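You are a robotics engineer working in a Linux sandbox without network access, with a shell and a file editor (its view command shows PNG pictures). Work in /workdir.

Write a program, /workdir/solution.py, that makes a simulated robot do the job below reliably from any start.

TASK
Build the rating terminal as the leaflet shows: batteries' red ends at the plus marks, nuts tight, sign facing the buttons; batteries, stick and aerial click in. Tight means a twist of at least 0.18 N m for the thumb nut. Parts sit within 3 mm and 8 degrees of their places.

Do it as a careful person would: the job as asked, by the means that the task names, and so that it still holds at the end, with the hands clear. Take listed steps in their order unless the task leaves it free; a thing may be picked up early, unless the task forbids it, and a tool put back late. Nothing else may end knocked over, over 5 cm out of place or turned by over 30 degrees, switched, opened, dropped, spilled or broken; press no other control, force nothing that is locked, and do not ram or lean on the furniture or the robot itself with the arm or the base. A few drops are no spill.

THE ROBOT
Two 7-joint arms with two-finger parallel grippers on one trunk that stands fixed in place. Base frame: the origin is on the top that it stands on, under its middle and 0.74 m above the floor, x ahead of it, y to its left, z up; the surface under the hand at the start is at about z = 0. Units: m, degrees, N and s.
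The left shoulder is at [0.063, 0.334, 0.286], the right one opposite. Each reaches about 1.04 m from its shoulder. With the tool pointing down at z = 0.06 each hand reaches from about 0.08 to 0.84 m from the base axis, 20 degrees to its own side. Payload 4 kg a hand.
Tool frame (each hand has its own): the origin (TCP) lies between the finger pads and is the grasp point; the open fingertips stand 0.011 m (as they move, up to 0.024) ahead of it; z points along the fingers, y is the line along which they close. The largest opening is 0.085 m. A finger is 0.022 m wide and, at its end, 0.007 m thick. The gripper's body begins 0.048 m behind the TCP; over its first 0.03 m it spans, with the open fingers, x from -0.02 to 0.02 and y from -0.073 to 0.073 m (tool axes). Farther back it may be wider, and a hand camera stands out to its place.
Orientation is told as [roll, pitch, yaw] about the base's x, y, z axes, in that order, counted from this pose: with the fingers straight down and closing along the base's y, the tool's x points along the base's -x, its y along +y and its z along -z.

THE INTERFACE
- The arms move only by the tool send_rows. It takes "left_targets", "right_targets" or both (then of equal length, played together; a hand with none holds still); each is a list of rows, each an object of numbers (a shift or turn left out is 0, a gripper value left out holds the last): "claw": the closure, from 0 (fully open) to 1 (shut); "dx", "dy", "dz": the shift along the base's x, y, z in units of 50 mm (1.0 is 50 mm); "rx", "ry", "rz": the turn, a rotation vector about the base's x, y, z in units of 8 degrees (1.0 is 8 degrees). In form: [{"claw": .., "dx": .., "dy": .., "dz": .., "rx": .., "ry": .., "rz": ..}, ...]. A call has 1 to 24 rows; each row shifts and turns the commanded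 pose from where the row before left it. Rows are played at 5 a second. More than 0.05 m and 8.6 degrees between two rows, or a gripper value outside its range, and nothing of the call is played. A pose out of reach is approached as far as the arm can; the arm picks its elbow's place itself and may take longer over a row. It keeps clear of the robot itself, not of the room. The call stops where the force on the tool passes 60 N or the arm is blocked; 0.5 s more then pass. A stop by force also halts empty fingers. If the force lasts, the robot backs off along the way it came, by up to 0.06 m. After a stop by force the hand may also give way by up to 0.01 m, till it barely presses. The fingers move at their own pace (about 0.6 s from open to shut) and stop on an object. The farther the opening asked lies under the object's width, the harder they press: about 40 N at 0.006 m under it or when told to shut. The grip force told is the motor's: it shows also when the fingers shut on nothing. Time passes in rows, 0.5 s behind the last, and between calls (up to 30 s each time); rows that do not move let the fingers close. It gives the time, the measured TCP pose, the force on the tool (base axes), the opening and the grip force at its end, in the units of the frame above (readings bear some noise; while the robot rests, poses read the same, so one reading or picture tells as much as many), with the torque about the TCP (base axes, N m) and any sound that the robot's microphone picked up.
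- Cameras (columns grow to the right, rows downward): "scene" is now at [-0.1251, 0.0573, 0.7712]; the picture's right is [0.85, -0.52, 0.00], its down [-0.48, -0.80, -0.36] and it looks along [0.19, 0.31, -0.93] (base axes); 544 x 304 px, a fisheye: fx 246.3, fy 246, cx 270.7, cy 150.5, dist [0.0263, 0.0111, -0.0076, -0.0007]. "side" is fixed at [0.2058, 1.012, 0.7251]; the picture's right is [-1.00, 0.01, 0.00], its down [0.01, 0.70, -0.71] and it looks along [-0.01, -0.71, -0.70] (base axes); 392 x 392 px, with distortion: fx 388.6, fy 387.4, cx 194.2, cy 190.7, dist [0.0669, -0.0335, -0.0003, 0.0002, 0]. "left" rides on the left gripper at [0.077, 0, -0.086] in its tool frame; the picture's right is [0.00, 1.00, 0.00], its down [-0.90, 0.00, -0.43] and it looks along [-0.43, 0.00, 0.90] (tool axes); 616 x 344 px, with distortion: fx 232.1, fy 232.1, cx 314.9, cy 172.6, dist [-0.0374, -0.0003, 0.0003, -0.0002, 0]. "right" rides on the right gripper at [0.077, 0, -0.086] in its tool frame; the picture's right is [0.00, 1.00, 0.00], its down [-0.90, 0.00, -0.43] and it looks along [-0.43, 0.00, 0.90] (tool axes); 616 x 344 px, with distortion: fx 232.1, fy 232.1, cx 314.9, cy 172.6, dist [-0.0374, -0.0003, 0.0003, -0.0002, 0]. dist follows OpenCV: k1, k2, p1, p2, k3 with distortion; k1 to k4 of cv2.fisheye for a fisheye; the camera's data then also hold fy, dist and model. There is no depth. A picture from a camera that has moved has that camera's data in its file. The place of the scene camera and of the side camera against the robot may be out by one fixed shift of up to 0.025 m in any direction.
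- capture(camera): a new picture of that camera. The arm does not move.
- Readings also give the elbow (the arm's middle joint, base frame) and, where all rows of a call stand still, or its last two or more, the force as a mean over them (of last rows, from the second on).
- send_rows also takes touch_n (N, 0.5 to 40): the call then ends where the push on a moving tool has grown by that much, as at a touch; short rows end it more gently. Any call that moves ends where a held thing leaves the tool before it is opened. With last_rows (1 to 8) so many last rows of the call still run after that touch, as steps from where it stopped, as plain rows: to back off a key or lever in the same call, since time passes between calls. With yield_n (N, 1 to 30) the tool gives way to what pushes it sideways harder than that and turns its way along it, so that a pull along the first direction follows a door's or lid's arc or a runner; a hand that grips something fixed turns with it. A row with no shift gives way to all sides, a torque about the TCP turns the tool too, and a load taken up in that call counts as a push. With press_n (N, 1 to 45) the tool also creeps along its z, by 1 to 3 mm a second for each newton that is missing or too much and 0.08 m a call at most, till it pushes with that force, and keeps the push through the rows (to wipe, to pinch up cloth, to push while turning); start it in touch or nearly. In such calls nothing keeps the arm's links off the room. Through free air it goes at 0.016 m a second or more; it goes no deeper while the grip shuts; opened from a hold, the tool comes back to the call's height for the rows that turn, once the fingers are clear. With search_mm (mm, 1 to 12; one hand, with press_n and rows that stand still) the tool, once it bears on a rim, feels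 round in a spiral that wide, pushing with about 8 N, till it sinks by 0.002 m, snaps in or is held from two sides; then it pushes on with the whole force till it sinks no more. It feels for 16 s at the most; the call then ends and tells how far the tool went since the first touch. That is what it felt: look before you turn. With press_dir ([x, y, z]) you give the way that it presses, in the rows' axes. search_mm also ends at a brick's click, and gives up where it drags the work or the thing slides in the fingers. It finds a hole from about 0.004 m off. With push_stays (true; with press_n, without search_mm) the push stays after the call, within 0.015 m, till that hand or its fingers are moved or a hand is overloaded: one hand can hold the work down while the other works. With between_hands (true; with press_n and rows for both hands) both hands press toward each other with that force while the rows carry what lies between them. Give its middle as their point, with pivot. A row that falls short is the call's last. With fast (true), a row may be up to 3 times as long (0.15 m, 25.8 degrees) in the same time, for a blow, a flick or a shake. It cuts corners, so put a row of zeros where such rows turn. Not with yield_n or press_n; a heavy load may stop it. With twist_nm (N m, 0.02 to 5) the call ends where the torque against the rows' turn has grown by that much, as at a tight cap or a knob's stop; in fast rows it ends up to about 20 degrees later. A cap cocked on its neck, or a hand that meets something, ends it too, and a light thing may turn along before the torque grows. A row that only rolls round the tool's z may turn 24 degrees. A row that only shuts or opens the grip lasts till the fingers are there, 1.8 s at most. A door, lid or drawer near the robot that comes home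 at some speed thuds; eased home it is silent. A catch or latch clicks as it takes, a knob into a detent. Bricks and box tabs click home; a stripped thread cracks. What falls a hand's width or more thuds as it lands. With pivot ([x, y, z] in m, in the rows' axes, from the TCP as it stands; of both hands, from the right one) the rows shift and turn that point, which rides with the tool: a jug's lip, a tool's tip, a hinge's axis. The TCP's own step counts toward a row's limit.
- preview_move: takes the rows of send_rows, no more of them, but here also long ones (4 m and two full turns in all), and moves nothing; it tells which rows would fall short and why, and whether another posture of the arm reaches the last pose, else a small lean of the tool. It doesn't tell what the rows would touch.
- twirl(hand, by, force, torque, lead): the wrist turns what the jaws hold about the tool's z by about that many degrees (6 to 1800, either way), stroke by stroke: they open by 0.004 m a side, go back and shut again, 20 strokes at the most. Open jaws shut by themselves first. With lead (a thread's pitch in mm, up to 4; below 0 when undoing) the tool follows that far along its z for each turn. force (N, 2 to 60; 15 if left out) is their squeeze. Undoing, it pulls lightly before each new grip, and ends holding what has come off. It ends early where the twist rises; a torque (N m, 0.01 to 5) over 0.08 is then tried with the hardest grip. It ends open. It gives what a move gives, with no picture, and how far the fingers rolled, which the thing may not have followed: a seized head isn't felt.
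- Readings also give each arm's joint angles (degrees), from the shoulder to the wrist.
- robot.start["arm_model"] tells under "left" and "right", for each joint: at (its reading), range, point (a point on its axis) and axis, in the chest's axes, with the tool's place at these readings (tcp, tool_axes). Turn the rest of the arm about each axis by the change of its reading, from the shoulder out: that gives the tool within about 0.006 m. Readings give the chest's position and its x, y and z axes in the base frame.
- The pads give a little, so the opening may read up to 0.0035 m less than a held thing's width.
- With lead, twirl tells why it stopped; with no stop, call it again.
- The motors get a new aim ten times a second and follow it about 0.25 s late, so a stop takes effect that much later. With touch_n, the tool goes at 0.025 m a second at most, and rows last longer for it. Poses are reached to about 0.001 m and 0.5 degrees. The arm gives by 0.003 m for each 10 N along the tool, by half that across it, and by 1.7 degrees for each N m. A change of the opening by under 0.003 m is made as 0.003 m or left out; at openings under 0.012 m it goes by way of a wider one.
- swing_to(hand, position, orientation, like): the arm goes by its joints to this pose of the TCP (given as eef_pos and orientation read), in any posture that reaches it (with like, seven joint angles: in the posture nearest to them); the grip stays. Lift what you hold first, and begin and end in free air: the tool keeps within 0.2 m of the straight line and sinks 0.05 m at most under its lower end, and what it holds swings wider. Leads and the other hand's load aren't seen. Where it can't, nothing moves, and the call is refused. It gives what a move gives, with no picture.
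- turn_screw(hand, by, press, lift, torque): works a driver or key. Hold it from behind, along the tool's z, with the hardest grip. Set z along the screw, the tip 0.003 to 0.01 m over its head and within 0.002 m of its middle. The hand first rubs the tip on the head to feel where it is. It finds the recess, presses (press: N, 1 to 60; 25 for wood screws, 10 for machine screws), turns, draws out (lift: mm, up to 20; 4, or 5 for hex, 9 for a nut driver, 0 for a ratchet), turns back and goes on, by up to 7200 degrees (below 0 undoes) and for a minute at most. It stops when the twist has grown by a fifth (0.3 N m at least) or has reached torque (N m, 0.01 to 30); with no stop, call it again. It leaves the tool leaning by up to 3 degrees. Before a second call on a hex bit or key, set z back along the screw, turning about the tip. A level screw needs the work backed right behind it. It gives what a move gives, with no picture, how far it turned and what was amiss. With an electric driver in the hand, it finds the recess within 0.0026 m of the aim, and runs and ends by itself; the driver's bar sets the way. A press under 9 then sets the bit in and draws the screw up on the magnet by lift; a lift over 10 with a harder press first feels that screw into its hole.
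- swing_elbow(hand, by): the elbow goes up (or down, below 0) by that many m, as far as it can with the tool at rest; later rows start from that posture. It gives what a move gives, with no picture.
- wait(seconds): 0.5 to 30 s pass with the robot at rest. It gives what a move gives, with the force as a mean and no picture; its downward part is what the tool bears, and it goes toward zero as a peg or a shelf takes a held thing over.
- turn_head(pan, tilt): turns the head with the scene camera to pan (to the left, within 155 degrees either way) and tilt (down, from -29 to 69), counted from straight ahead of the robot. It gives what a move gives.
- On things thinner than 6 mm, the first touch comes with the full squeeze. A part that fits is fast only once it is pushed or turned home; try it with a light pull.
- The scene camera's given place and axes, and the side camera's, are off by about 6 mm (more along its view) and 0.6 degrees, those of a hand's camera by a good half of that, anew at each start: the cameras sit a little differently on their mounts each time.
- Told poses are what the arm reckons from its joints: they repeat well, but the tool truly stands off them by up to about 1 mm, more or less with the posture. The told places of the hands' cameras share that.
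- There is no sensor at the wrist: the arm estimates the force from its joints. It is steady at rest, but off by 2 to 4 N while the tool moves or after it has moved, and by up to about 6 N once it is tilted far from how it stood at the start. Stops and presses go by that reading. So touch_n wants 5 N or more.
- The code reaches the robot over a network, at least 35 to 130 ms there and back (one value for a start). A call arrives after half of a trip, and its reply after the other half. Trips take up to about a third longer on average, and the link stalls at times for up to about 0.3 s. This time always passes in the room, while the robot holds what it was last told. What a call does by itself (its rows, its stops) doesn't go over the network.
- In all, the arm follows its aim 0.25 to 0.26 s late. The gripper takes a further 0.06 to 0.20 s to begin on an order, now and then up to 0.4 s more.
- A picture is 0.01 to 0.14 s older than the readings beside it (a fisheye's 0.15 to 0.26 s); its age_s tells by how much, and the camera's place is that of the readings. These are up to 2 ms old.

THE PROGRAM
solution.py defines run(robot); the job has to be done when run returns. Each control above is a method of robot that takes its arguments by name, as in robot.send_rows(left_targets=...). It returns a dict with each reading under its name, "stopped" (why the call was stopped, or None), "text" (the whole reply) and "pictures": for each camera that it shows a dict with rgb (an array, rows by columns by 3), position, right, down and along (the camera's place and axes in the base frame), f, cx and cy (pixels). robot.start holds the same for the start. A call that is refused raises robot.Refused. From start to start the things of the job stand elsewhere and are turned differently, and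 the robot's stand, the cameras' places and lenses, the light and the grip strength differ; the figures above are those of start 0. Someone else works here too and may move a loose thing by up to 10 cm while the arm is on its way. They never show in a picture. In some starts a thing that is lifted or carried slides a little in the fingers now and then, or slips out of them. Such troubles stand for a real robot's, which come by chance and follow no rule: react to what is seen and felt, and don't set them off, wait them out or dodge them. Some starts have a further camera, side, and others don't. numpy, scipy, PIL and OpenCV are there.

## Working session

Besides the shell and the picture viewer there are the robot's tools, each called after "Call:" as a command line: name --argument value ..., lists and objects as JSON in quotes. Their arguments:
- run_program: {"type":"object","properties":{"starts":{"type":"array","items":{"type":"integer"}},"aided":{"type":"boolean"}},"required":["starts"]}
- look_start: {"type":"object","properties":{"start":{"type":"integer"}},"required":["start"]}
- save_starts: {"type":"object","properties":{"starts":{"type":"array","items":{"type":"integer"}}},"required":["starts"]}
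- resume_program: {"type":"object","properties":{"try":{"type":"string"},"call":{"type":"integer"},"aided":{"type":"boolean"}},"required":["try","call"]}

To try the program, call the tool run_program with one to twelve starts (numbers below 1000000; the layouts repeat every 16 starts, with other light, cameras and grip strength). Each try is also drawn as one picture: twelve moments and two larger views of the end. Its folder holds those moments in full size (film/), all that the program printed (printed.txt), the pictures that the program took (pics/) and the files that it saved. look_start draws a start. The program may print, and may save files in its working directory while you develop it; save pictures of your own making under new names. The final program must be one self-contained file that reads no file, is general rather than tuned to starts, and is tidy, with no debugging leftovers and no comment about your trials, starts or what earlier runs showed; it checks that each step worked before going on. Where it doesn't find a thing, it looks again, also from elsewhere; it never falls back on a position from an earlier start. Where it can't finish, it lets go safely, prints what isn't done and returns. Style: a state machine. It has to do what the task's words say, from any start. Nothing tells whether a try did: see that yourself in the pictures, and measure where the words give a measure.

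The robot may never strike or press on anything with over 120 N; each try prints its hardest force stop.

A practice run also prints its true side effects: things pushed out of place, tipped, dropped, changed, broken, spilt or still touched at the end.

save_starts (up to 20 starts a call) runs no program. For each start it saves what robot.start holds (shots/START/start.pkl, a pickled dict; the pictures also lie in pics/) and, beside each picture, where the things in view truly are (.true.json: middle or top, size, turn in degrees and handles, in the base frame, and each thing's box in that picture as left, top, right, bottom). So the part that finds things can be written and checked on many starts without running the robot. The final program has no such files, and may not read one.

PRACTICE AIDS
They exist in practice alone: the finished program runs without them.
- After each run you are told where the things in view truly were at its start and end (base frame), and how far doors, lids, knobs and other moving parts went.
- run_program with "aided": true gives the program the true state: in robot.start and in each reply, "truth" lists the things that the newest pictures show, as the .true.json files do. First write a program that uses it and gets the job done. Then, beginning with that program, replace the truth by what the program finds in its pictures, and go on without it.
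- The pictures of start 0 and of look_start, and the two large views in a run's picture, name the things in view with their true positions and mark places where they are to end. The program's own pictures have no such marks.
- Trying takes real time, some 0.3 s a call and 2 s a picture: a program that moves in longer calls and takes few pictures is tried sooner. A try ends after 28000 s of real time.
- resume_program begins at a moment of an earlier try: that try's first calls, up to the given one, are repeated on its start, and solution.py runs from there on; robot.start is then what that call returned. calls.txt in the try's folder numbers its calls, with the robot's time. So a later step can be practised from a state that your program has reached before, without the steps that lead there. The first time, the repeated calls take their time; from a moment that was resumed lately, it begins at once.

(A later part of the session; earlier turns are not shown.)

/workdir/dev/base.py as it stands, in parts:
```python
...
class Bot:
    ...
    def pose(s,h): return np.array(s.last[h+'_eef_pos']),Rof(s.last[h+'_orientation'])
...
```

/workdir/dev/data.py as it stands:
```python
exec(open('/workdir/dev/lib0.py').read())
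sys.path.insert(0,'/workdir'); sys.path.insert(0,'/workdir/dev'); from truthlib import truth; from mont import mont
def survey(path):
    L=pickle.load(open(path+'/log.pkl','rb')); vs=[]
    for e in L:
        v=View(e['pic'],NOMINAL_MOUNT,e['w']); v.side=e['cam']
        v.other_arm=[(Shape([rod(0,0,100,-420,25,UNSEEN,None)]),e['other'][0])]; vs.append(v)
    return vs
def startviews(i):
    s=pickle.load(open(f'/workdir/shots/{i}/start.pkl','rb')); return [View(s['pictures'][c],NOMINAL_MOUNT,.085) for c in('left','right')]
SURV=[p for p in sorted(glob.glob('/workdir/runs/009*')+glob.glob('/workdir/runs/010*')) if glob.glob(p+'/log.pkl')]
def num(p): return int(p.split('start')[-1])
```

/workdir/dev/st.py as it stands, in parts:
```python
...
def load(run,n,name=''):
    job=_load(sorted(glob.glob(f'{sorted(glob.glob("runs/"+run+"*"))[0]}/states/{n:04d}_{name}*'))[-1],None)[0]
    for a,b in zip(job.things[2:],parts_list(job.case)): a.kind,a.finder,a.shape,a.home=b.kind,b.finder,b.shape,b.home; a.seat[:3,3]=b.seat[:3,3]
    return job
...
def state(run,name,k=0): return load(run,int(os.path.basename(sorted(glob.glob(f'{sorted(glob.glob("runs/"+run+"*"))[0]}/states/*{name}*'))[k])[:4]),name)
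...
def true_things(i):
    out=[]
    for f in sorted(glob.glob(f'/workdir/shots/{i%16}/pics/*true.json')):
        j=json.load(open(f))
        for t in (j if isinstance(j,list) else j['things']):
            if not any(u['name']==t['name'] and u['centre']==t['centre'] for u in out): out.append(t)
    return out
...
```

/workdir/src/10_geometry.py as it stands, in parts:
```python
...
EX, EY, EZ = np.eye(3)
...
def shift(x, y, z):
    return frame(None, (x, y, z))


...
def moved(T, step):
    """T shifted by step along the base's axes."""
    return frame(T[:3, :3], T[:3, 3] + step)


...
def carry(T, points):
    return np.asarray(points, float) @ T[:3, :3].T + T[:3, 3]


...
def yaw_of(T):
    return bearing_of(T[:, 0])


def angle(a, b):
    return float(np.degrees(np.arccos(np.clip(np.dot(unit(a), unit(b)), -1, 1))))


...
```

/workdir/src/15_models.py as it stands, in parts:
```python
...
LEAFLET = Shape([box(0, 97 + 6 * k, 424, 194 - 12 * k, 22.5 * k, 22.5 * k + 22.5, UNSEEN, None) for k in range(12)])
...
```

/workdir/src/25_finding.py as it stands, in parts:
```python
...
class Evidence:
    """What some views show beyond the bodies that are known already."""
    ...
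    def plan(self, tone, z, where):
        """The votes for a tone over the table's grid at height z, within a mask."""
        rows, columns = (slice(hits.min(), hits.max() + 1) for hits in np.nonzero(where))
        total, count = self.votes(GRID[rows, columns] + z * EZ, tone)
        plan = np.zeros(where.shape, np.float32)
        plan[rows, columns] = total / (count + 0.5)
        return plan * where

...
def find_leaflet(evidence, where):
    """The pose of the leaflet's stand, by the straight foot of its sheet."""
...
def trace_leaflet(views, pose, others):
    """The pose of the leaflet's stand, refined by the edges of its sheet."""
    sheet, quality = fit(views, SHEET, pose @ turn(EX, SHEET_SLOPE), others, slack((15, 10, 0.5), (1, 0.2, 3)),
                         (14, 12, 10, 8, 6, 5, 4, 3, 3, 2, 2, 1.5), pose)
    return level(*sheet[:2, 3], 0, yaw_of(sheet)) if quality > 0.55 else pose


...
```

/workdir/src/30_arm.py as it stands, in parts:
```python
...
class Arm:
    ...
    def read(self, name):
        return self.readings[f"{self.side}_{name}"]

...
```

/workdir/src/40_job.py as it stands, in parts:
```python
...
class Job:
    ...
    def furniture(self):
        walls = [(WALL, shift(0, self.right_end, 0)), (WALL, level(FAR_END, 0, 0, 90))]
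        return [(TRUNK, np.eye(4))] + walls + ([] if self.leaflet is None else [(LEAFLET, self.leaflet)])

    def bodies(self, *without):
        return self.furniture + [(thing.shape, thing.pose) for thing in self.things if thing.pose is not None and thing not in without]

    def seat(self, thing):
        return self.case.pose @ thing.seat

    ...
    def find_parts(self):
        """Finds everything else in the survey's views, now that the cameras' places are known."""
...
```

```bash
cd /workdir; cat src/35_parts.py; cat src/15_models.py; cat dev/st.py dev/hd.py
```

```text
# --------------------------------------------------------------------------- the parts and how to hold them

HOVER = 0.055
ROUND = [turn(EZ, degrees) for degrees in range(0, 360, 15)]
PITCHES = (0, -15, 15, -30, 30, -45, 45)

Hold = collections.namedtuple("Hold", "tool width cost frail", defaults=[False])  # a frail hold is no good for pushing
Grasp = collections.namedtuple("Grasp", "tool spin opening cost")
Move = collections.namedtuple("Move", "arm hold pick place goal cost")


@dataclasses.dataclass
class Kind:
    """What is known of a sort of part."""

    finder: object
    holds: list
    spins: list  # the turns that leave it as it was
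    rests: list  # the attitudes in which it may be put down on the way
    depth: float  # how far it goes down from the rim of its seat
    entered: float = 3.5 * MM  # it has found its way in when it stands less than this above its seat
    clicks: bool = False
    screws: bool = False
    in_hand: bool = False  # its only hold is the one that it was measured to be in


def holds(point, width, depths, azimuths=(0,), side=0, pitches=PITCHES, cost=0.0):
    """Tool poses in a part's frame that grip it at point, coming from above or turned by `side` about the closing axis.

    The fingers' foremost corner passes the point by one of the depths, and sideways by 3 at least; sizes are in mm.
    """
    found = []
    for azimuth, pitch, (rank, depth) in itertools.product(azimuths, pitches, enumerate(depths)):
        lean = np.sign(pitch)
        corner = pointing(np.multiply(point, MM), azimuth, side) @ shift(-lean * max(3, 11 - 0.3 * abs(pitch)) * MM, 0, depth * MM)
        tool = corner @ turn(EY, pitch) @ shift(lean * 11 * MM, 0, -fingertip(width * MM))
        found.append(Hold(tool, width * MM, cost + 0.8 * rank + (pitch / 45) ** 2))
    return found


def crosswise(heights, width, depths, azimuths=(0,), pitches=(0, -45, 45)):
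    """The holds that suit a part while it lies: square to its length at one of the heights, or aslant to stand it up."""
    return [hold._replace(frail=True) for (rank, z), side in itertools.product(enumerate(heights), SIDES)
            for hold in holds((0, 0, z), width, depths, azimuths, 90 * side, pitches, 2 + rank)]


def endwise(shape, depths, cost, spins=ROUND[:1], pitches=(0,)):
    """The holds that close on the two ends of a part, with the fingers in the middle or to one side."""
    return [hold._replace(tool=frame(None, shape.middle) @ spin @ turn(EX, 90) @ hold.tool)
            for spin, aside in itertools.product(spins, (0, -1, 1))
            for hold in holds((7 * aside, 0, 0), (shape.hi - shape.lo)[2] / MM, depths, (0, 180), 0, pitches, cost + abs(aside))]


def all_ways(attitude):
    return [spin @ attitude for spin in ROUND[::2]]


def button_kind(paint):
    finder = Small(button_shape(paint), [(EX, 0, 1, 7), (EX, 0, 0.97), (EX, 14, 0.92), (EX, 27, 0.95), (EX, 101, 0.92), (EX, 180, 0.92)])
    grips = holds((0, 0, 19), 28, (7, 3)) + holds((0, 0, 8.5), 34.4, (6,), side=180, cost=1)
    return Kind(finder, grips, ROUND, ROUND[:1] + all_ways(turn(EX, 101)), 7 * MM)


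LAID, ON_EDGE = (all_ways(turn(axis, 90)) + all_ways(turn(axis, -90)) for axis in (EX, EY))
STICK_HOME, AERIAL_HOME, SIGN_HOME = shift(-0.09, 0.075, 0.004), shift(0.09, 0.075, 0.012), shift(0, 0.085, 0.012)
TRAY_FINDER = Flat(TRAY, "grey", [0], slack((6, 6, 0.3), (0.1, 0.1, 3)),
                   contents=[(STICK, STICK_HOME), (AERIAL, AERIAL_HOME), (SIGN, SIGN_HOME)])
CASE_FINDER = Flat(CASE, "grey", [0], slack((6, 6, 0.3), (0.1, 0.1, 3)))
BOARD_KIND = Kind(Flat(BOARD, "green", [0.014, 0], slack((6, 6, 2), (2, 1, 3)), BUTTON_PITCH * MM),
                  [hold for azimuth in range(0, 180, 30) for hold in holds((0, 0, 8), 17.8, [3.5], [azimuth], cost=abs(azimuth - 90) / 45)],
                  ROUND[::12], ROUND[:12:2], 9.6 * MM)
PLATE_KIND = Kind(Flat(PLATE, "white", [0.014, PLATE_SEAT * MM, 0], slack((6, 6, 2), (3, 3, 3))),
                  holds((0, BLOCK_Y, 13), 18, [6.5], (0, 180)), ROUND[:1], ROUND[::2], 18 * MM)
BATTERY_KIND = Kind(Small(BATTERY, [(EX, 90, 1), (EX, 73, 0.95), (EX, 107, 0.95), (EX, 0, 0.94), (EX, 180, 0.94)]),
                    holds((0, 0, 0), 14, (5.5, 3.5), side=90) + holds((0, 0, 0), 14, (5.5, 3.5), side=-90)
                    + endwise(BATTERY, (5.5, 0, -3.5), 4),
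                    ROUND, LAID[:12], 7 * MM, 4.8 * MM, clicks=True)
NUT_KIND = Kind(Small(NUT, [(EX, 0, 1), (EX, 20, 0.94), (EX, 90, 0.95), (EX, 180, 0.92)]),
                holds((0, 0, 0), 25.6, (5, 2)) + crosswise([2.4], 25.6, [7]) + endwise(NUT, [5], 2)
                + holds((0, 0, 2.4), 25.6, [2.5], side=180, cost=1),
                ROUND, ROUND[:1] + LAID[:12], 10 * MM, 8.1 * MM, screws=True)
STICK_KIND = Kind(Marked(STICK, [(EX, 0, 1, 8), (EX, 0, 0.95), (EX, 90, 0.94), (EY, 90, 0.94), (EX, 180, 0.9)], stick_plug),
                  holds((0, 0, 32), 8.6, (12, 7), (0, 180)) + holds((0, 0, 32), 17.4, (12, 3), (90, 270), cost=0.5)
                  + crosswise([29, 14, 38], 8.6, [6], (0, 180)) + crosswise([29, 14, 38], 17.4, [3], (90, 270))
                  + endwise(STICK, [3], 4, ROUND[::6]), ROUND[:1], ROUND[::2] + LAID + ON_EDGE, 7.2 * MM, 5.9 * MM, clicks=True)
AERIAL_KIND = Kind(Small(AERIAL, [(EX, 0, 1), (EX, 91, 0.95), (EX, 75, 0.9), (EX, 105, 0.9)]),
                   holds((0, 0, 21), 12.6, (9, 4.5)) + crosswise([22, 6, 38], 12.6, [5]) + endwise(AERIAL, [4], 5),
                   ROUND, ROUND[:1] + LAID[:12], 7 * MM, 4.5 * MM, clicks=True)
SIGN_KIND = Kind(Marked(SIGN, [(EX, 0, 1, 15), (EX, 0, 0.92), (EY, 90, 0.92), (EX, 90, 0.94), (EX, 70, 0.9), (EX, 20, 0.9)], sign_print),
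                 holds((0, 0, 63), 4, [12], (0, 180)) + crosswise([38, 58, 18], 70, (8, 1.6), (90, 270))
                 + endwise(SIGN, (8, 1.6), 3, ROUND[::12], (0, 45))
                 + crosswise([38], 70, [1.6], (90, 270), (-25, 25)) + endwise(SIGN, [1.6], 3, ROUND[::12], (-25, 25))
                 + [hold for side, z in itertools.product(SIDES, (55, 20))
                    for hold in holds((side * 20, 0, z), 4, [12], (0, 180), -90 * side, (-45, 0, 45), 2)],
                 ROUND[:1], LAID + ON_EDGE, 14 * MM, 8 * MM)


class Thing:
    """Something on the table. A part also has its seat in the case's frame, and a guide to find the seat by."""

    def __init__(self, name, finder, kind=None, guide=None, seat=None, home=None):
        self.name, self.finder, self.shape = name, finder, finder.shape
        self.kind, self.guide, self.seat, self.home = kind, guide, seat, home
        self.pose = self.last_seen = None
        self.fitted, self.inspected, self.tries, self.searches = False, False, 0, 0

    @property
    def centre(self):
        return carry(self.pose, self.shape.middle)

    @property
    def whim(self):
        """How much chance may add to the cost of its grasps, so that one that has failed is not taken again and again."""
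        return min(0.7 * self.tries, 7)

    def lose(self):
        """Marks it as something that has to be looked for, around where it was."""
        self.last_seen, self.pose, self.fitted = self.centre, None, False


def part(name, kind, guide, x, y, z, attitude=np.eye(4), home=None):
    return Thing(name, kind.finder, kind, guide, shift(x * MM, y * MM, z * MM) @ attitude, home)


def parts_list(case):
    """The parts in the leaflet's order."""
    board = part("switch board", BOARD_KIND, case, 0, BUTTON_Y, RAILS)
    plate = part("face plate", PLATE_KIND, case, 0, 0, PLATE_SEAT)
    top = PLATE_SEAT + PLATE_TOP
    return ([part("battery", BATTERY_KIND, case, x, BAY_Y, 19, turn(EY, 90)) for x in BAYS] + [board]
            + [part(f"{colour} button", button_kind(PAINTS[colour]), board, (k - 2) * BUTTON_PITCH, BUTTON_Y, RAILS + 5)
               for k, colour in enumerate(BUTTON_COLOURS)] + [plate]
            + [part("thumb nut", NUT_KIND, plate, side * STUD_X, STUD_Y, top + 7) for side in SIDES]
            + [part("memory stick", STICK_KIND, plate, -SOCKET_X, BLOCK_Y, top + 5.2, home=STICK_HOME),
               part("aerial", AERIAL_KIND, plate, SOCKET_X, BLOCK_Y, top + 4, home=AERIAL_HOME),
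               part("sign", SIGN_KIND, plate, 0, BLOCK_Y, top + 2, home=SIGN_HOME)])


def lies_flat(shape, pose):
    """Whether a part lies so flat that the fingertips have to reach below it or skim its support."""
    return np.ptp(carry(pose, shape.corners)[:, 2]) < 8 * MM


def unhandiness(arm, points):
    """For each point: how far it lies outside the region in which an arm's upright hand is well at ease."""
    own, other, parked = (lengths((points - spot)[..., :2]) for spot in (arm.shoulder, arm.other.shoulder, arm.other.parking[:3, 3]))
    return np.maximum(np.max([0.31 - own, own - 0.65, 0.22 - other, 0.28 - parked], 0), 0)


def backed(tool, height):
    """The tool's pose drawn up by height, along the faces of its pads."""
    return moved(tool, height * unit(EZ - tool[2, 1] * tool[:3, 1]))


class Grasps:
    """The best grasp of a part at one pose, for each arm and hold. At its seat the hand should stand more upright."""

    def __init__(self, kind, pose, arms, bodies, whim, at_seat=False):
        self.kind, self.pose, self.bodies = kind, pose, bodies
        self.tools = pose @ np.array(kind.spins)[None] @ np.array([hold.tool for hold in kind.holds])[:, None]
        tools = self.tools.reshape(-1, 4, 4)
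        lifted = tools + (shift(0, 0, HOVER) - np.eye(4))
        tilt, lean = np.degrees(np.arccos(np.clip(-tools[:, 2, 2], -1, 1))), np.degrees(np.arcsin(np.abs(tools[:, 2, 1]).clip(0, 1)))
        steepest = 7 if at_seat and kind.screws else 56
        awkward = np.where((tilt < steepest) & (lean < 16), (2.5 if at_seat else 1) * (tilt / 30) ** 2 + (lean / 8) ** 2, np.inf)
        awkward += np.repeat([15 * (hold.frail and at_seat and kind.clicks) for hold in kind.holds], len(kind.spins))
        self.least, self.settled = {}, {}
        for arm in arms:
            turned, balks = (arm.postures(tools)[2] / 180) ** 2, arm.balks(tools)
            costs = awkward + 2 * arm.strain(tools) + arm.strain(lifted) + arm.crowded(tools) + 0.5 * turned
            costs += whim * np.random.random(len(tools)) + np.where(at_seat | kind.in_hand | (balks < 3), 3 * balks, np.inf)
            self.least[arm] = costs.reshape(self.tools.shape[:2])

    def crowding(self, tool, width, opening):
        """What it costs that the hand comes near other things on its way down."""
        wide, shut = hand_balls(round(opening, 4)), hand_balls(round(width + 0.6 * MM, 4))
        itself = [(self.kind.finder.shape, self.pose)]
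        if not self.kind.in_hand and clearance([backed(tool, h) for h in (0, 0.01, 0.025)], wide, itself, MM) < 0:
            return np.inf
        nearest = min(clearance([tool], balls, self.bodies, MM) for balls in (wide, shut))
        if nearest < -3 * MM:
            return np.inf
        room = clearance([backed(tool, h) for h in (0.004, 0.014, 0.03, HOVER)], wide, self.bodies, 5 * MM)
        return np.inf if room < -3 * MM else (4 + 3 * (0.5 - nearest / MM)) * (nearest < 0.5 * MM) + ((5 - room / MM) / 2.5) ** 2

    def best(self, arm, index):
        if (arm, index) not in self.settled:
            width, costs = self.kind.holds[index].width, self.least[arm][index]
            best = Grasp(None, None, None, np.inf)
            for k, (margin, extra) in itertools.product(np.argsort(costs), ((12 * MM, 0), (6 * MM, 0.7))):
                if costs[k] + extra < best.cost:
                    tool, opening = self.tools[index, k], min(width + margin, FULL_OPENING)
                    cost = costs[k] + extra + self.crowding(tool, width, opening)
                    if cost < best.cost:
                        best = Grasp(tool, self.kind.spins[k], opening, cost)
            self.settled[arm, index] = best
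        return self.settled[arm, index]


def best_move(source, target, limit=np.inf):
    """The cheapest way to take a part in one grip from the source (None: it is in the hand) to the target, or None."""
    ends = [target] + [source] * (source is not None)
    options = [(hold.cost + sum(end.least[arm][index].min() for end in ends), arm, index, hold)
               for arm in target.least for index, hold in enumerate(target.kind.holds)]
    move = None
    for bound, arm, index, hold in sorted(options, key=lambda option: option[0]):
        if bound >= limit:
            break
        grasps = [end.best(arm, index) for end in ends]
        cost = hold.cost + sum(grasp.cost for grasp in grasps)
        if cost < limit:
            move, limit = Move(arm, hold, grasps[-1], grasps[0], target.pose, cost), cost
    return move


def drags(start, bodies, suits):
    """Poses that suit the case and that it can be dragged to without nearing the bodies, the nearest first."""
    def gaps(pose):
        return np.array([shape.gap(carry(inverse(T) @ pose, FOOTPRINT)).min() for shape, T in bodies])

    allowed, steps = np.minimum(0.015, gaps(start) - MM), np.arange(-12, 13) * 0.011
    for x, y, yaw in sorted(itertools.product(steps, steps, (0, -13, 13, -26, 26, -45, 45, -70, 70)),
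                            key=lambda drag: (np.hypot(*drag[:2]) / 0.05) ** 3 + abs(drag[2] / 30) ** 3):
        goal = moved(start @ turn(EZ, yaw), (x, y, 0))
        if suits(goal) and all((gaps(pose) > allowed).all() for pose in between(start, goal, 0.01, 4)[::-1]):
            yield goal


def ways_out(shape, pose, arms, bodies, whim):
    """Ways to draw a part into the open, the best first: an arm, the pose of its shut fingers on the part's top, and a step."""
    def merit(step):
        room = sum(clearance([shift(*step * share)], halo, bodies, 5 * MM) for share in (0.5, 1))
        return room - 0.1 * min(unhandiness(arm, top + step) for arm in arms) + whim * np.random.random() * MM

    skin = shape.balls(6 * MM)
    skin[:, :3] = carry(pose, skin[:, :3])
    bottom, top = skin[:, 2].min(), np.r_[carry(pose, shape.middle)[:2], skin[:, 2].max()]
    halo = skin * (1, 1, 0, 0) + (0, 0, bottom + 0.025, 0.02)
    for step in sorted((far * compass(degrees) for far in (0.04, 0.07) for degrees in range(0, 360, 15)), key=merit, reverse=True):
        course = np.array([shift(*step * share) for share in np.linspace(0, 1, 8)])
        if clearance(course[1:], skin[skin[:, 2] > bottom + 3 * MM], bodies, 0) > -2 * MM:
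            for pitches, lead, arm in itertools.product(([0], (-25, 25)), (0, 3, 6), arms):
                tools = np.array([hold.tool for hold in holds(top / MM + lead * unit(step), 0, [0], range(0, 360, 15), 0, pitches)])
                costs = 3 * arm.strain(tools) + arm.strain(course[-1] @ shift(0, 0, HOVER) @ tools) + arm.crowded(tools)
                for k in np.argsort(costs)[:np.sum(costs < 3)]:
                    if clearance(course @ tools[k], hand_balls(0), bodies, MM) > 0:
                        yield arm, tools[k], step


def resting_places(shape, rests, arms, bodies, table, near):
    """For each of a part's rests: poses on the bare table with room around them, near a point and between the arms."""
< truncated lines 254-260 >
... shape.middle)
        footprint = np.zeros((31, 31), np.uint8)
        cv2.fillConvexPoly(footprint, cv2.convexHull(np.round(outline[:, 1::-1] / (3 * CELL) + 15).astype(np.int32)), 1)
        margin = cv2.erode(room, footprint)
        fitness = np.where(margin > 0.02, 3 * np.minimum(margin, 0.07), -np.inf)
        for wish, unhandy in ((near, for_one), ((0.33, 0.0), for_one), ((0.3, 0.3), for_one), ((0.33, 0.1), 2 * for_both)):
            merit = fitness - 4 * unhandy - lengths(plan[..., :2] - wish[:2])
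            if merit.max() > -np.inf:
                spot = plan[np.unravel_index(merit.argmax(), merit.shape)]
                yield moved(attitude, spot - carry(attitude, shape.middle) - outline[:, 2].min() * EZ)


# --------------------------------------------------------------------------- the things (sizes in mm)

WOOD, WHITE, STEEL, BLACK = (200, 170, 120), (225, 228, 228), (205, 205, 205), (36, 37, 40)
HOLE, SLATE, GREY, BRASS = (6, 6, 8), (105, 113, 124), (132, 139, 149), (185, 145, 35)
UNSEEN = (20, 20, 20)  # marks solids that only hide things: their edges are never matched
PAINTS = {"red": (200, 38, 30), "orange": (230, 120, 20), "yellow": (230, 200, 35), "teal": (22, 150, 160),
          "green": (35, 155, 55), "purple": (105, 38, 165), "blue": (25, 78, 180), "black": BLACK}
BUTTON_COLOURS = ("red", "orange", "yellow", "teal", "green")
SIDES = (-1, 1)
BAYS, BAY_Y, MARK_X, MARK_Y = (-67, 0, 67), 36, 20, 16
FLOOR, RAILS, RIM, PLATE_SEAT = 7.2, 11.6, 28.6, 30
STUD_X, STUD_Y, BUTTON_Y, BUTTON_PITCH, BLOCK_Y, SOCKET_X = 113, 36, -34, 42, 46, 67
PLATE_TOP, BOARD_TOP, TRAY_TOP = 3.8, 3, 12


def case_shape(close=False):
    """The case. From close by only the inner edges of its end walls are matched: shadow and sheen blur the outer ones."""
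    wall, shaded = (130, 140, 155), (70, 78, 92)
    solids = [box(0, 0, 264, 134, 0, FLOOR, SLATE, None)]
    solids += [box(0, BUTTON_Y + side * 15, 236, 6, FLOOR, RAILS, (128, 138, 150), "top") for side in SIDES]
    for side in SIDES:
        solids += [patch(side * 131.21, 0, 0.02, 132.4, RIM, wall)] * close
        solids += [box(0, side * 68.1, 270, 3.8, 0, RIM, wall, "all"),
                   box(side * 133.1, 0, 3.8, 132.4, 0, RIM, wall, None if close else "all"),
                   rod(side * STUD_X, STUD_Y, 7, FLOOR, RIM - 0.1, shaded), rod(side * STUD_X, STUD_Y, 7, RIM - 0.1, RIM, wall, "top"),
                   rod(side * STUD_X, STUD_Y, 2.8, RIM, 44, STEEL), rod(side * 110, BUTTON_Y, 2.3, FLOOR, 21, shaded, None)]
    for x in BAYS:
        solids.append(box(x, BAY_Y, 36, 8, FLOOR, 10.5, BLACK))
        for side in SIDES:
            solids += [patch(x + side * MARK_X, MARK_Y, 9.2, 2.6, FLOOR, (235, 170, 160)),
                       box(x + side * 27.3, BAY_Y, 2.3, 10, FLOOR, 20.5, shaded, None),
                       patch(x + side * 27.3, BAY_Y, 2.3, 10, 20.5, STEEL)]
            solids += [box(x + side * 18, BAY_Y + across * 9, 5.7, 2.7, FLOOR, 18, BLACK) for across in SIDES]
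    return Shape(solids)


def board_shape():
    solids = [box(0, 0, 236, 42, 0, BOARD_TOP, (35, 130, 60), "all", [(side * 110, 0, 2.95) for side in SIDES])]
    solids += [rod(k * BUTTON_PITCH, 0, 8.9, BOARD_TOP, 12, (55, 55, 60), "all", 4.1) for k in range(-2, 3)]
    for side in SIDES:
        solids += [box((k - 1.5) * BUTTON_PITCH, side * 11.1, 9, 6, BOARD_TOP, 4, (50, 52, 55), "top") for k in range(4)]
        solids.append(patch(0, side * 17, 200, 3, BOARD_TOP, (175, 165, 70)))
    return Shape(solids)


def plate_shape():
    holes = [(k * BUTTON_PITCH, BUTTON_Y, 14.7) for k in range(-2, 3)] + [(side * STUD_X, STUD_Y, 3.3) for side in SIDES]
    solids = [box(0, 0, 270, 140, 0, PLATE_TOP, WHITE, "all", holes),
              box(0, BLOCK_Y, 82, 18, PLATE_TOP, 19.8, WHITE), patch(0, BLOCK_Y, 70.6, 4.6, 19.8, BLACK),
              box(-SOCKET_X, BLOCK_Y, 21.6, 13.6, PLATE_TOP, 16.2, (50, 50, 50), "all"), patch(-SOCKET_X, BLOCK_Y, 12.7, 5.3, 16.2, HOLE),
              rod(SOCKET_X, BLOCK_Y, 6.1, PLATE_TOP, 7.8, BRASS, "all"), rod(SOCKET_X, BLOCK_Y, 2.55, 7.8, 14.8, BRASS)]
    solids += [patch((k - 2) * BUTTON_PITCH, -10, 29.7, 7.6, PLATE_TOP, PAINTS[name]) for k, name in enumerate(BUTTON_COLOURS)]
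    return Shape(solids)


def tray_shape():
    solids = [box(0, 0, 250, 210, 0, TRAY_TOP, GREY, "all"), box(0, 85, 84, 20, TRAY_TOP, 28, GREY)]
    solids += [rod(50 * k, -80, 4.3, TRAY_TOP, TRAY_TOP + 0.05, HOLE, "top") for k in range(-2, 3)]
    solids += [box(38 * k + 19, y, 5, 3, TRAY_TOP, 16, GREY, None) for k in range(-3, 3) for y in (-34, -15)]
    return Shape(solids)


def button_shape(paint):
    return Shape([rod(0, 0, 3.7, 0, 7, paint, None), rod(0, 0, 17.15, 7, 10, paint, "all"),
                  rod(0, 0, 14, 10, 24, paint, "flanks"), cone(0, 0, 14, 12.1, 24, 30, paint)])


CASE, CLOSE_CASE, BOARD, PLATE, TRAY = case_shape(), case_shape(close=True), board_shape(), plate_shape(), tray_shape()
BATTERY = Shape([rod(0, 0, 7, -24.5, 9, BLACK, "all"), rod(0, 0, 7, 9, 24.5, PAINTS["red"], "all")])
NUT = Shape([rod(0, 0, 12.8, -2.2, 7, BLACK, "all", 3.2), rod(0, 0, 7, -7, -2.2, BLACK, "all", 3.2)])
STICK = Shape([box(0, 0, 12, 4.5, 0, 9, (165, 165, 170)), box(0, 0, 17.4, 8.6, 9, 41.7, PAINTS["purple"], "all")])
AERIAL = Shape([rod(0, 0, 6.3, 0, 28, BLACK, "all"), cone(0, 0, 6.3, 3.9, 28, 79, BLACK)])
SIGN = Shape([box(0, 0, 70, 4, 0, 75, PAINTS["blue"], "all")])
LEAFLET = Shape([box(0, 97 + 6 * k, 424, 194 - 12 * k, 22.5 * k, 22.5 * k + 22.5, UNSEEN, None) for k in range(12)])
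SHEET, SHEET_SLOPE = Shape([box(0, 148.5, 420, 297, -1, 0, WHITE, "top")]), 61.5  # the leaflet's front
WALL = Shape([box(0, -500, 3000, 1000, -500, 1500, UNSEEN, None)])
PLATE_REST = Shape([box(0, 100, 136, 276, -100, 100, UNSEEN, None)])  # in the frame of the board that lies on it
FOOTPRINT = np.concatenate([points for points, _ in box(0, 0, 270, 140, 0, 7, UNSEEN, "top").outline(10 * MM)])
TRUNK = Shape([rod(0, 0, 51, 0, 50, UNSEEN, None), rod(0, 0, 44, 50, 88, UNSEEN, None), box(-21, 0, 158, 56, 86, 109, UNSEEN, None),
               box(-25, 0, 85, 34, 109, 400, UNSEEN, None), box(-90, 0, 140, 150, 400, 850, UNSEEN, None)]
              + [rod(60, side * 330, 48, 0, 340, UNSEEN, None) for side in SIDES])

NOMINAL_MOUNT = frame(Rotation.from_euler("ZXZ", (-90, 25.5, 180), degrees=True).as_matrix(), (0.077, 0, -0.0857))
FULL_OPENING = 0.085
TURNING_HAND = np.array([(*(out * compass(degrees) + z * EZ), 0.023) for out, z in ((0.08, 0.165), (0.068, 0.228))
                         for degrees in range(0, 360, 15)])  # the balls that the camera sweeps through above a nut


def fingertip(width):
    """How far the fingertips stand ahead of the TCP at this opening."""
    return np.sqrt(0.0575 ** 2 - (width / 2 - 0.0057) ** 2) - 0.033


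def finger_shape(width, matched=False):
    """The fingers as their own camera sees them: to match with a picture, or to hide what is behind."""
    y, tip = width / 2 / MM, fingertip(width) / MM
    solids = []
    for side in SIDES:
        if matched:
            solids += [box(0, side * (y + 4.15), 22, 5.1, tip - 37.5, tip - 3.5, (250, 250, 250), "all"),
                       box(0, side * (y + 0.8), 21.8, 1.6, tip - 37.5, tip - 3.5, BLACK, "all"),
                       box(0, side * (y + 0.8), 15, 1.6, tip - 3.5, tip - 0.4, BLACK, None),
                       box(0, side * (y + 10), 15, 6.5, tip - 39.5, tip - 7.5, BLACK, "all")]
        else:
            solids += [box(0, side * (y + 3.6), 22.6, 7.2, tip - 38, tip - 2.5, UNSEEN, None),
                       box(0, side * (y + 7), 16, 14, tip - 40, tip + 0.3, UNSEEN, None)]
        solids += [box(0, side * (y + 18), 28, 32, tip - 62, tip - 42, UNSEEN, None),
                   box(0, side * (37 + y / 2), 40, 64 + y / 4, -95, tip - 56, UNSEEN, None)]
    return Shape(solids + [box(0, 0, 72, 80, -150, -68, UNSEEN, None)])


@functools.lru_cache(maxsize=None)
def hand_balls(width):
    """The gripper, its camera and the wrist as balls (x, y, z, radius) in the tool's frame."""
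    y, tip = width / 2 / MM, fingertip(width) / MM
    half = [(x, y + dy, tip, 0) for x in (-11, -5.5, 0, 5.5, 11) for dy in (0, 3.7, 7.4)]
    half += [(x, y + 3.7, tip - z, 3.7) for x in (-7.5, -2.5, 2.5, 7.5) for z in range(4, 39, 5)]
    half += [(x, y + 7.3 + max(0, z - 14) * 0.3, tip - z, 6) for x in (-3, 3) for z in range(13, 45, 6)]
    half += [(x, y + dy, tip - 50, 9) for x in (-7, 7) for dy in (9, 23)]
    half += [(x, (y + 23) * (1 - t) + (55 + y / 5) * t, (tip - 50) * (1 - t) - 85 * t, 10) for x in (-9, 9) for t in (0.33, 0.67, 1)]
    half += [(x, y / 2 + 12, tip / 2 - 52, 12) for x in (-8, 8)] + [(62, 25, -160, 24), (0, 10, -102, 38)]
    rest = [(80, 0, -97, 22), (55, 0, -118, 16), (-48, 0, -110, 22), (0, 0, -140, 42)] + [(0, 0, -z, 48) for z in (185, 230, 275, 320)]
    half = np.array(half, float)
    return np.concatenate([half, half * (1, -1, 1, 1), np.array(rest, float)]) * MM
# load a saved state offline:  job=load('runs/012_start0', 74)
import glob,sys,os
_cwd=os.getcwd(); os.makedirs('/tmp/st',exist_ok=True); os.chdir('/tmp/st'); __name__='dev'
for f in sorted(glob.glob('/workdir/src/*.py'))+['/workdir/dev/harness.py']: exec(compile(open(f).read(),f,'exec'))
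os.chdir('/workdir'); sys.path.insert(0,'dev'); from mont import mont
import json
fit=_fit
def load(run,n,name=''):
    job=_load(sorted(glob.glob(f'{sorted(glob.glob("runs/"+run+"*"))[0]}/states/{n:04d}_{name}*'))[-1],None)[0]
    for a,b in zip(job.things[2:],parts_list(job.case)): a.kind,a.finder,a.shape,a.home=b.kind,b.finder,b.shape,b.home; a.seat[:3,3]=b.seat[:3,3]
    return job
def picfile(run,n):
    d=sorted(glob.glob("runs/"+run+"*"))[0]; caps=[int(l.split()[0]) for l in open(d+'/calls.txt') if 'capture' in l]
    fs=sorted((f for f in glob.glob(d+'/pics/*.png') if not os.path.basename(f).startswith('000_')),key=lambda f:int(os.path.basename(f).split('_')[0]))
    return fs[caps.index(n)-len(caps)]
def pic(run,n,job,w=None):
    f=picfile(run,n); p=json.load(open(f[:-3]+'json')); p['rgb']=cv2.imread(f)[:,:,::-1].copy()
    a=job.left if 'left' in f else job.right; v=View(p,a.mount,a.width if w is None else w,a.offset); return v
def overlay(v,items,others=(),s=3,size=None,centre=None):
    im=cv2.resize(np.clip(v.rgb,0,255).astype(np.uint8)[:,:,::-1],None,fx=s,fy=s,interpolation=cv2.INTER_CUBIC).copy()
    for (sh,T),col in zip(items,[(255,0,255),(0,255,0),(255,255,0),(0,255,255)]*9):
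        e=Edges(v,sh,T,[b for b in list(others)+list(items) if b[1] is not T]+v.hiding)
        for p in v.project(carry(T,e.points)): cv2.circle(im,tuple(np.round((p*s+(s-1)/2)*8).astype(int)),7,col,-1,cv2.LINE_AA,3)
    if size:
        c=v.project(carry(items[0][1],items[0][0].middle) if centre is None else centre)*s; im=cv2.getRectSubPix(im,(size*s,size*s),(float(round(c[0])),float(round(c[1]))))
    return im
def mload(i,pat='*choose*',k=0): return _load(sorted(glob.glob(f'/tmp/mock{i}/states/{pat}'))[k],None)[0]
def top(job,extra=(),s=700):
    im=np.full((int(.8*s),int(1.3*s),3),255,np.uint8); P=lambda p:np.round(np.c_[(0.85-p[:,1])*s,(0.7-p[:,0])*s]).astype(np.int32)
    for (sh,T),col in [(b,(0,0,0)) for b in job.bodies()+job.rest]+[(b,(0,0,255)) for b in extra]:
        if sh is WALL: continue
        for so in (sh.solids if sh is TRUNK else [None]):
            cv2.polylines(im,[cv2.convexHull(P(carry(T,so.corners() if so else sh.corners)))],True,col,1,cv2.LINE_AA)
        if sh is CASE:
            for p in P(carry(T,[(-.113,.036,0),(.113,.036,0)])): cv2.circle(im,tuple(map(int,p)),4,col,-1)
    return im
def calviews(run,side):
    d=sorted(glob.glob("runs/"+run+"*"))[0]; S=sorted(glob.glob(d+'/states/*')); a=int(os.path.basename([s for s in S if 'calibrate' in s][-1])[:4]); b=int(os.path.basename([s for s in S if 'find_parts' in s][-1])[:4])
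    job=load(run,a,'calibrate'); caps=[int(l.split()[0]) for l in open(d+'/calls.txt') if 'capture' in l and a<int(l.split()[0])<=b and side in picfile(run,int(l.split()[0]))]
    return job,[pic(run,n,job,w) for n,w in zip(caps,(.085,.03,.06,.015))]
def state(run,name,k=0): return load(run,int(os.path.basename(sorted(glob.glob(f'{sorted(glob.glob("runs/"+run+"*"))[0]}/states/*{name}*'))[k])[:4]),name)
exec(open('/workdir/dev/data.py').read().split('def truth')[0].split('\n',99)[0]) if 0 else None
def true_things(i):
    out=[]
    for f in sorted(glob.glob(f'/workdir/shots/{i%16}/pics/*true.json')):
        j=json.load(open(f))
        for t in (j if isinstance(j,list) else j['things']):
            if not any(u['name']==t['name'] and u['centre']==t['centre'] for u in out): out.append(t)
    return out
def true_tray(i):
    t=[t for t in true_things(i) if 'sign' in t['name']][0]; return level(*t['centre'][:2],0,t['yaw'])@shift(0,-.085,0)
# replay of see_held over recorded runs: hd.py tag k nproc
import sys; A=sys.argv[:]
exec(open('/workdir/dev/st.py').read())
refit=_refit
def seqs(pats):
    for d in sorted(d for p in pats for d in glob.glob(f'runs/{p}_start*')):
        run=os.path.basename(d); S=sorted(os.path.basename(s)[:-4] for s in glob.glob(d+'/states/*.pkl'))
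        caps=[int(l.split()[0]) for l in open(d+'/calls.txt') if 'capture' in l]
        if not S or int(S[0][:4])>5: continue
        for i,s in enumerate(S):
            if s.endswith('pick') and i+2<len(S) and S[i+1].endswith('align') and S[i+2].endswith('insert'):
                a,b,c=(int(x[:4]) for x in S[i:i+3]); yield run,a,b,c,[n for n in caps if a<n<=c]
def exact(run,n,name):
    return _load(f'runs/{run}/states/{n:04d}_{name}.pkl',None)[0]
def fresh(job):
    for a,b in zip(job.things[2:],parts_list(job.case)): a.kind,a.finder,a.shape,a.home=b.kind,b.finder,b.shape,b.home
    return job
def pic2(run,n,job):
    d='runs/'+run; caps=[int(l.split()[0]) for l in open(d+'/calls.txt') if 'capture' in l]
    fs=sorted((f for f in glob.glob(d+'/pics/*.png') if not os.path.basename(f).startswith('000_')),key=lambda f:int(os.path.basename(f).split('_')[0]))
    f=fs[caps.index(n)-len(caps)]; p=json.load(open(f[:-3]+'json')); p['rgb']=cv2.imread(f)[:,:,::-1].copy()
    v=View(p,job.arm.mount,job.arm.width,job.arm.offset); return v
if len(A)>3:
    out=[]
    for k,(run,a,b,c,ns) in enumerate(seqs(os.environ.get('R','032 034 037').split())):
        if k%int(A[3])!=int(A[2]): continue
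        j0=fresh(exact(run,a,'pick')); job=fresh(exact(run,b,'align')); j2=fresh(exact(run,c,'insert'))
        if os.environ.get('P') and os.environ['P'] not in job.part.name: continue
        job.held=inverse(j0.move.hold.tool); H=[job.held]
        for i,n in enumerate(ns):
            v=pic2(run,n,job)
            if n>b+1: job.set_case(j2.case.pose)
            job.see_held(v,slack((2.5, 0.4, 0.5), (1, 1, 2)) if i==0 else ASKEW,*[True]*(n>b+1)); H.append(job.held)
        out.append((run,a,b,c,ns,job.part.name,H,j2.held))
    pickle.dump(out,open(f'/tmp/hd_{A[1]}_{A[2]}.pk','wb'))
```

```bash
cd /workdir; cat > /tmp/a.py <<'E'
exec(open('/workdir/dev/st.py').read())
j0=state('043_start78','find_parts'); job=load('043_start78',215,'recover')
old=j0.leaflet; print(old[:3,3],yaw_of(old))
new=trace_leaflet(j0.views,old@shift(0,-.024,0),j0.furniture[:1]); print(new[:3,3],yaw_of(new))
print(find_leaflet(Evidence(j0.views,[b for b in j0.bodies() if b[0] is not LEAFLET]),j0.table)[:3,3])
for j in (j0,job):
    j.leaflet=new
j0.find_parts()
for t in j0.things: print(t.name, None if t.pose is None else t.centre*1e3)
for t in j0.parts[:3]:
    j0.part=t; j0.misfits=0
    m=j0.plan(); print(m.arm.side,m.cost,np.allclose(m.goal,j0.seat(t)))
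E
python /tmp/a.py; cat src/20_vision.py | sed -n 1,400p | grep -n "^def \|^class \|    def "
```

```text
[0.48 0.15 0.  ] -87.00000000027303
[0.45 0.17 0.  ] -87.66497112414673
[0.45 0.16 0.  ]
tray [ 293.54 -124.29   13.9 ]
case [251.14 167.42  22.  ]
battery [126.89 -93.32   6.88]
battery [ 452.88 -131.33    7.15]
battery [465.22 -78.81   7.1 ]
switch board [358.35 488.94   4.6 ]
red button [ 208.3  -260.41   15.38]
orange button [ 37.27 121.46  14.56]
yellow button [ 177.83 -322.38   14.62]
teal button [213.45 -74.65  19.73]
green button [  67.85 -127.7    14.66]
face plate [234.18 470.51  22.49]
thumb nut [315.51 -64.58  18.29]
thumb nut [ 289.45 -213.29   18.62]
memory stick [368.55 -34.49  24.55]
aerial [ 368.42 -214.95   51.08]
sign [ 378.58 -124.62   48.27]
right 1.629218326009919 True
right 0.12562744004062548 True
right 0.6142803544021493 True
7:def ramp(x, middle, spread):
11:def evened(rgb):
21:def tones(rgb):
46:class View:
49:    def __init__(self, picture, mount, width, offset=(0, 0, 0)):
60:    def tones(self):
64:    def tool(self):
68:    def hiding(self):
72:    def camera(self):
76:    def eye(self):
79:    def warp(self, xy):
87:    def project(self, points):
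92:    def rays(self, pixels):
99:    def on_plane(self, pixels, z):
103:    def inside(self, pixels, margin):
106:    def sample(self, pixels):
111:def unshaded(colours, paints):
116:class Edges:
121:    def __init__(self, view, shape, T, others):
152:    def seek(self, T, span):
173:    def support(self, T, shifts):
184:    def agreement(self, steps):
188:    def misses(self, T):
191:    def slopes(self, T, about):
199:    def equations(self, T, slopes, span, tool_slack):
213:    def tally(self, T):
219:def slack(mm, degrees):
227:def fit(views, shape, T, others, leeway, spans, about=None, expected=None):
250:def refit(views, shape, T, others, leeway, about=None):
265:def fit_mount(views, shape, expected, others, mount):
292:def calibrate(views, shape, T, others):
294:    def better(start):
```

```bash
cd /workdir; sed -n '/^def slack/,/^def calibrate/p' src/20_vision.py; sed -n '/def feel/,/def twirl/p' src/30_arm.py
```

```text
def slack(mm, degrees):
    """Standard deviations of a twist: mm along and degrees about x, y and z."""
    return np.r_[np.broadcast_to(mm, 3) * MM, np.radians(np.broadcast_to(degrees, 3))]


TOOL_SLACK, NO_SLACK = slack(0.25, 0.035), slack(1e-3, 1e-4)


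def fit(views, shape, T, others, leeway, spans, about=None, expected=None):
    """Refines a body's pose by its edges; gives the pose and the share of its edges that match.

    leeway is how far it may be from the expected pose, in the frame `about` (the base's axes
    at its middle by default); spans are the search widths in pixels, pass by pass.
    """
    expected = T if expected is None else expected
    about = frame(None, carry(expected, shape.middle)) if about is None else about
    tool_slack = TOOL_SLACK if len(views) > 1 else NO_SLACK
    for number, span in enumerate(spans):
        if number % 3 == 0:
            matches = [Edges(view, shape, T, others + view.hiding) for view in views]
        system = np.zeros((6, 7))
        for edges in matches:
            edges.seek(T, span)
            system += edges.equations(T, edges.slopes(T, about), span, tool_slack)
        strayed = to_twist(inverse(about) @ T @ inverse(expected) @ about)
        step = -np.linalg.solve(system[:, :6] + np.diag(leeway ** -2.0), system[:, 6] + strayed / leeway ** 2)
        T = about @ from_twist(step) @ inverse(about) @ T
    found, wanted = sum(edges.tally(T) for edges in matches)
    return T, found / (wanted + 3)


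def refit(views, shape, T, others, leeway, about=None):
    """Like fit, but where that matches badly it also starts from around the expected pose."""
    about = frame(None, carry(T, shape.middle)) if about is None else about
    spans = (6, 5, 4, 3, 3, 2, 2, 1.5)
    pose, quality = fit(views, shape, T, others, leeway, spans, about)
    wide = np.diag(leeway)[leeway * np.r_[1, 1, 1, [shape.reach] * 3] > 0.9 * MM]
    for size, twist in itertools.product((1, -1, 2, -2, 3.5, -3.5), wide):
        if quality < 0.65:
            start = about @ from_twist(size * twist) @ inverse(about) @ T
            other, better = fit(views, shape, start, others, leeway, spans, about, T)
            if better > max(quality + 0.12, 0.5):
                pose, quality = other, better
    return pose, quality


def fit_mount(views, shape, expected, others, mount):
    """Refines the camera's place on the hand by the edges of a body and of the fingers.

    Gives that place, the body's pose and the share of the edges that match.
    """
    prior = np.eye(12)
    prior[6:9, 9:] = np.cross(np.eye(3), mount[:3, 3]).T
    prior /= np.r_[slack((20, 20, 1.5), (0.1, 0.1, 20)), slack(4, 0.5)][:, None]
    T, about = expected, frame(None, expected[:3, 3])
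    for span in (14, 12, 10, 9, 8, 7, 6, 5, 4, 4, 3, 3, 2, 2, 1.5, 1.5):
        system, tally = np.zeros((12, 13)), 0
        for view in views:
            view.mount = mount
            edges = Edges(view, shape, T, others + view.hiding)
            edges.seek(T, span)
            system += edges.equations(T, np.hstack([edges.slopes(T, about), -edges.slopes(T, view.tool)]), span, TOOL_SLACK)
            fingers = Edges(view, finger_shape(view.width, matched=True), view.tool, [(shape, T)] + others)
            fingers.seek(view.tool, span)
            system[6:, 6:] += fingers.equations(view.tool, -fingers.slopes(view.tool, view.tool), span, slack(0.2, 0.3))
            tally += np.array([edges.tally(T), fingers.tally(view.tool)])
        strayed = np.r_[to_twist(inverse(about) @ T @ inverse(expected) @ about),
                        mount[:3, 3] - NOMINAL_MOUNT[:3, 3], to_twist(mount @ inverse(NOMINAL_MOUNT))[3:]]
        step = -np.linalg.solve(system[:, :12] + prior.T @ prior, system[:, 12] + prior.T @ (np.diag(prior) * strayed))
        T, mount = about @ from_twist(step[:6]) @ inverse(about) @ T, from_twist(step[6:]) @ mount
    return mount, T, (tally[:, 0] / (tally[:, 1] + 3)) @ (0.7, 0.3)


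def calibrate(views, shape, T, others):
    def feel(self, goal, step, newtons):
        """Goes slowly toward the goal; tells whether the hand met something."""
        return bool(self.play(between(self.aim, goal, step), touch_n=newtons))

    def skim(self, width):
        """Feels for the table, and takes the height at which the closing fingertips will touch it at that opening."""
        self.feel(moved(self.aim, -0.012 * EZ), MM, 6)
        self.line(moved(self.aim, (fingertip(self.width) - fingertip(width)) * self.aim[2, 2] * EZ))

    def press(self, newtons, rows=5, **options):
        self.play([self.aim] * rows, press_n=newtons, press_dir=[0, 0, -1], **options)

    def press_to_click(self):
        """Presses ever harder until something clicks, and eases off."""
        for newtons in (25, 36, 45):
            if not self.clicked:
                self.press(newtons)
        for _ in range(4):
            if not self.clicked and self.force[2] < 51:
                self.play([moved(self.aim, -MM * EZ)])
        self.aim = self.pose
        self.ease()

    def ease(self):
        """Takes the push off what the hand bears on."""
        for _ in range(6):
            if self.force[2] < 6:
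                break
            self.play([moved(self.aim, (self.force[2] - 2) / 3 * MM * EZ)])
            self.aim = self.pose

    def grip(self, width):
        claw = float(np.clip(1 - width / FULL_OPENING, 0, 1))
        self.take(self.robot.send_rows(**{f"{self.side}_targets": [{"claw": claw}]}))

    def twirl(self, degrees, pitch, torque):
```

```bash
cd /workdir; cat > /tmp/a.py <<'E'
exec(open('/workdir/dev/st.py').read())
print([ (t['centre'],t.get('tilt'),t['size']) for t in true_things(13) if 'nut' in t['name']])
for n in (605,637,697,729,759):
    job=load('043_start77',n,'pick'); t=job.part
    c=carry(t.pose,t.shape.corners)
    print(n,t.pose[:3,3]*1e3,angle(t.pose[:3,2],EZ),c[:,2].min()*1e3, len(c))
    for name,T in (('seen',t.pose),('lift',moved(t.pose,-c[:,2].min()*EZ))):
        t.pose=T; job.misfits=0; t.tries=0
        m=job.plan(); print('   ',name,m.arm.side,round(m.cost,1),np.allclose(m.goal,job.seat(t)),round(angle(m.goal[:3,2],EZ)))
E
python /tmp/a.py; grep -n "nut" -A12 runs/043_start77*/log.txt | grep "move\|pick\|SETB" | cut -c1-150 | head -40
```

```text
[([0.348, 0.086, 0.012], 90, [0.026, 0.026, 0.014]), ([0.341, -0.097, 0.019], 0, [0.026, 0.026, 0.014])]
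605 [492.39   4.28  10.8 ] 91.81611418814308 -2.2158787497614814 64
    seen left 2.0 False 90
    lift right 11.0 False 0
637 [489.86   3.75  10.83] 89.57118806498698 -1.8839471348887638 64
    seen right 2.0 False 90
    lift right 10.6 False 0
697 [491.91   3.12  11.46] 90.13525472446342 -1.358976463417769 64
    seen right 2.0 False 90
    lift right 10.5 False 0
729 [492.27   3.23  11.11] 91.23903804931044 -1.8338472096852565 64
    seen right 2.0 False 90
    lift right 11.0 False 0
759 [431.89 135.7   11.74] 91.40973063650179 -1.2249268751622218 64
    seen right 2.0 False 90
    lift right 11.3 False 0
58-[106 t=186.5] pick  [ 158.46 -190.28    6.44] tip89 
59-     move left seat cost 1.5 tilt 16,15 open 26,26 [ 0.26 19.11 26.33 49.77]
270-[474 t=639.6] pick  [341.93 -96.89  18.43] tip1 
271-     move left seat cost 2.6 tilt 1,0 open 38,38 [ 0.26 15.59 -6.97  0.  ]
291-[519 t=871.8] pick  [348.87  85.25  12.4 ] tip90 
292-     move left STAGE [408.  340.   12.8] cost 2.4 tilt 0,0 open 38,38 [ 0.35 20.38 -1.66  0.  ]
307-  !! SETBACK the right arm has no way there
315-[572 t=949.1] pick  [407.45 339.31  10.95] tip90 
316-     move left STAGE [408.  340.   12.8] cost 2.9 tilt 0,0 open 38,38 [  0.35  20.82 118.7    0.  ]
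329-[605 t=997.7] pick  [492.39   4.28  10.8 ] tip92 
330-     move right STAGE [492.    4.   12.8] cost 2.6 tilt 2,0 open 26,26 [ 0.55 46.12 -7.71  0.  ]
341-[637 t=1041.5] pick  [489.86   3.75  10.83] tip90 
342-     move left STAGE [432.  136.   12.8] cost 2.6 tilt 0,0 open 38,38 [ 0.42 29.21 -2.47  0.  ]
358-[697 t=1126.0] pick  [491.91   3.12  11.46] tip90 
359-     move right STAGE [492.    4.   12.8] cost 3.3 tilt 0,0 open 38,38 [  0.55  45.79 -97.46   0.  ]
370-[729 t=1174.9] pick  [492.27   3.23  11.11] tip91 
371-     move right STAGE [492.    4.   12.8] cost 3.6 tilt 1,0 open 38,38 [ 0.55 45.88 82.04  0.  ]
381-[759 t=1211.3] pick  [431.89 135.7   11.74] tip91 
382-     move right STAGE [432.  136.   12.8] cost 4.0 tilt 15,15 open 26,26 [  0.52  27.9  -36.01  13.43]
394-[788 t=1246.8] pick  [494.33   3.87  12.76] tip90 
395-     move right STAGE [432. 136.   7.] cost 11.1 tilt 45,45 open 38,38 [   0.66   83.1  -131.05   39.53]
418-[857 t=1346.0] pick  [490.08   5.15   5.76] tip1 
419-     move right seat cost 1.4 tilt 1,0 open 38,38 [  0.57  51.85 -70.08   0.  ]
```

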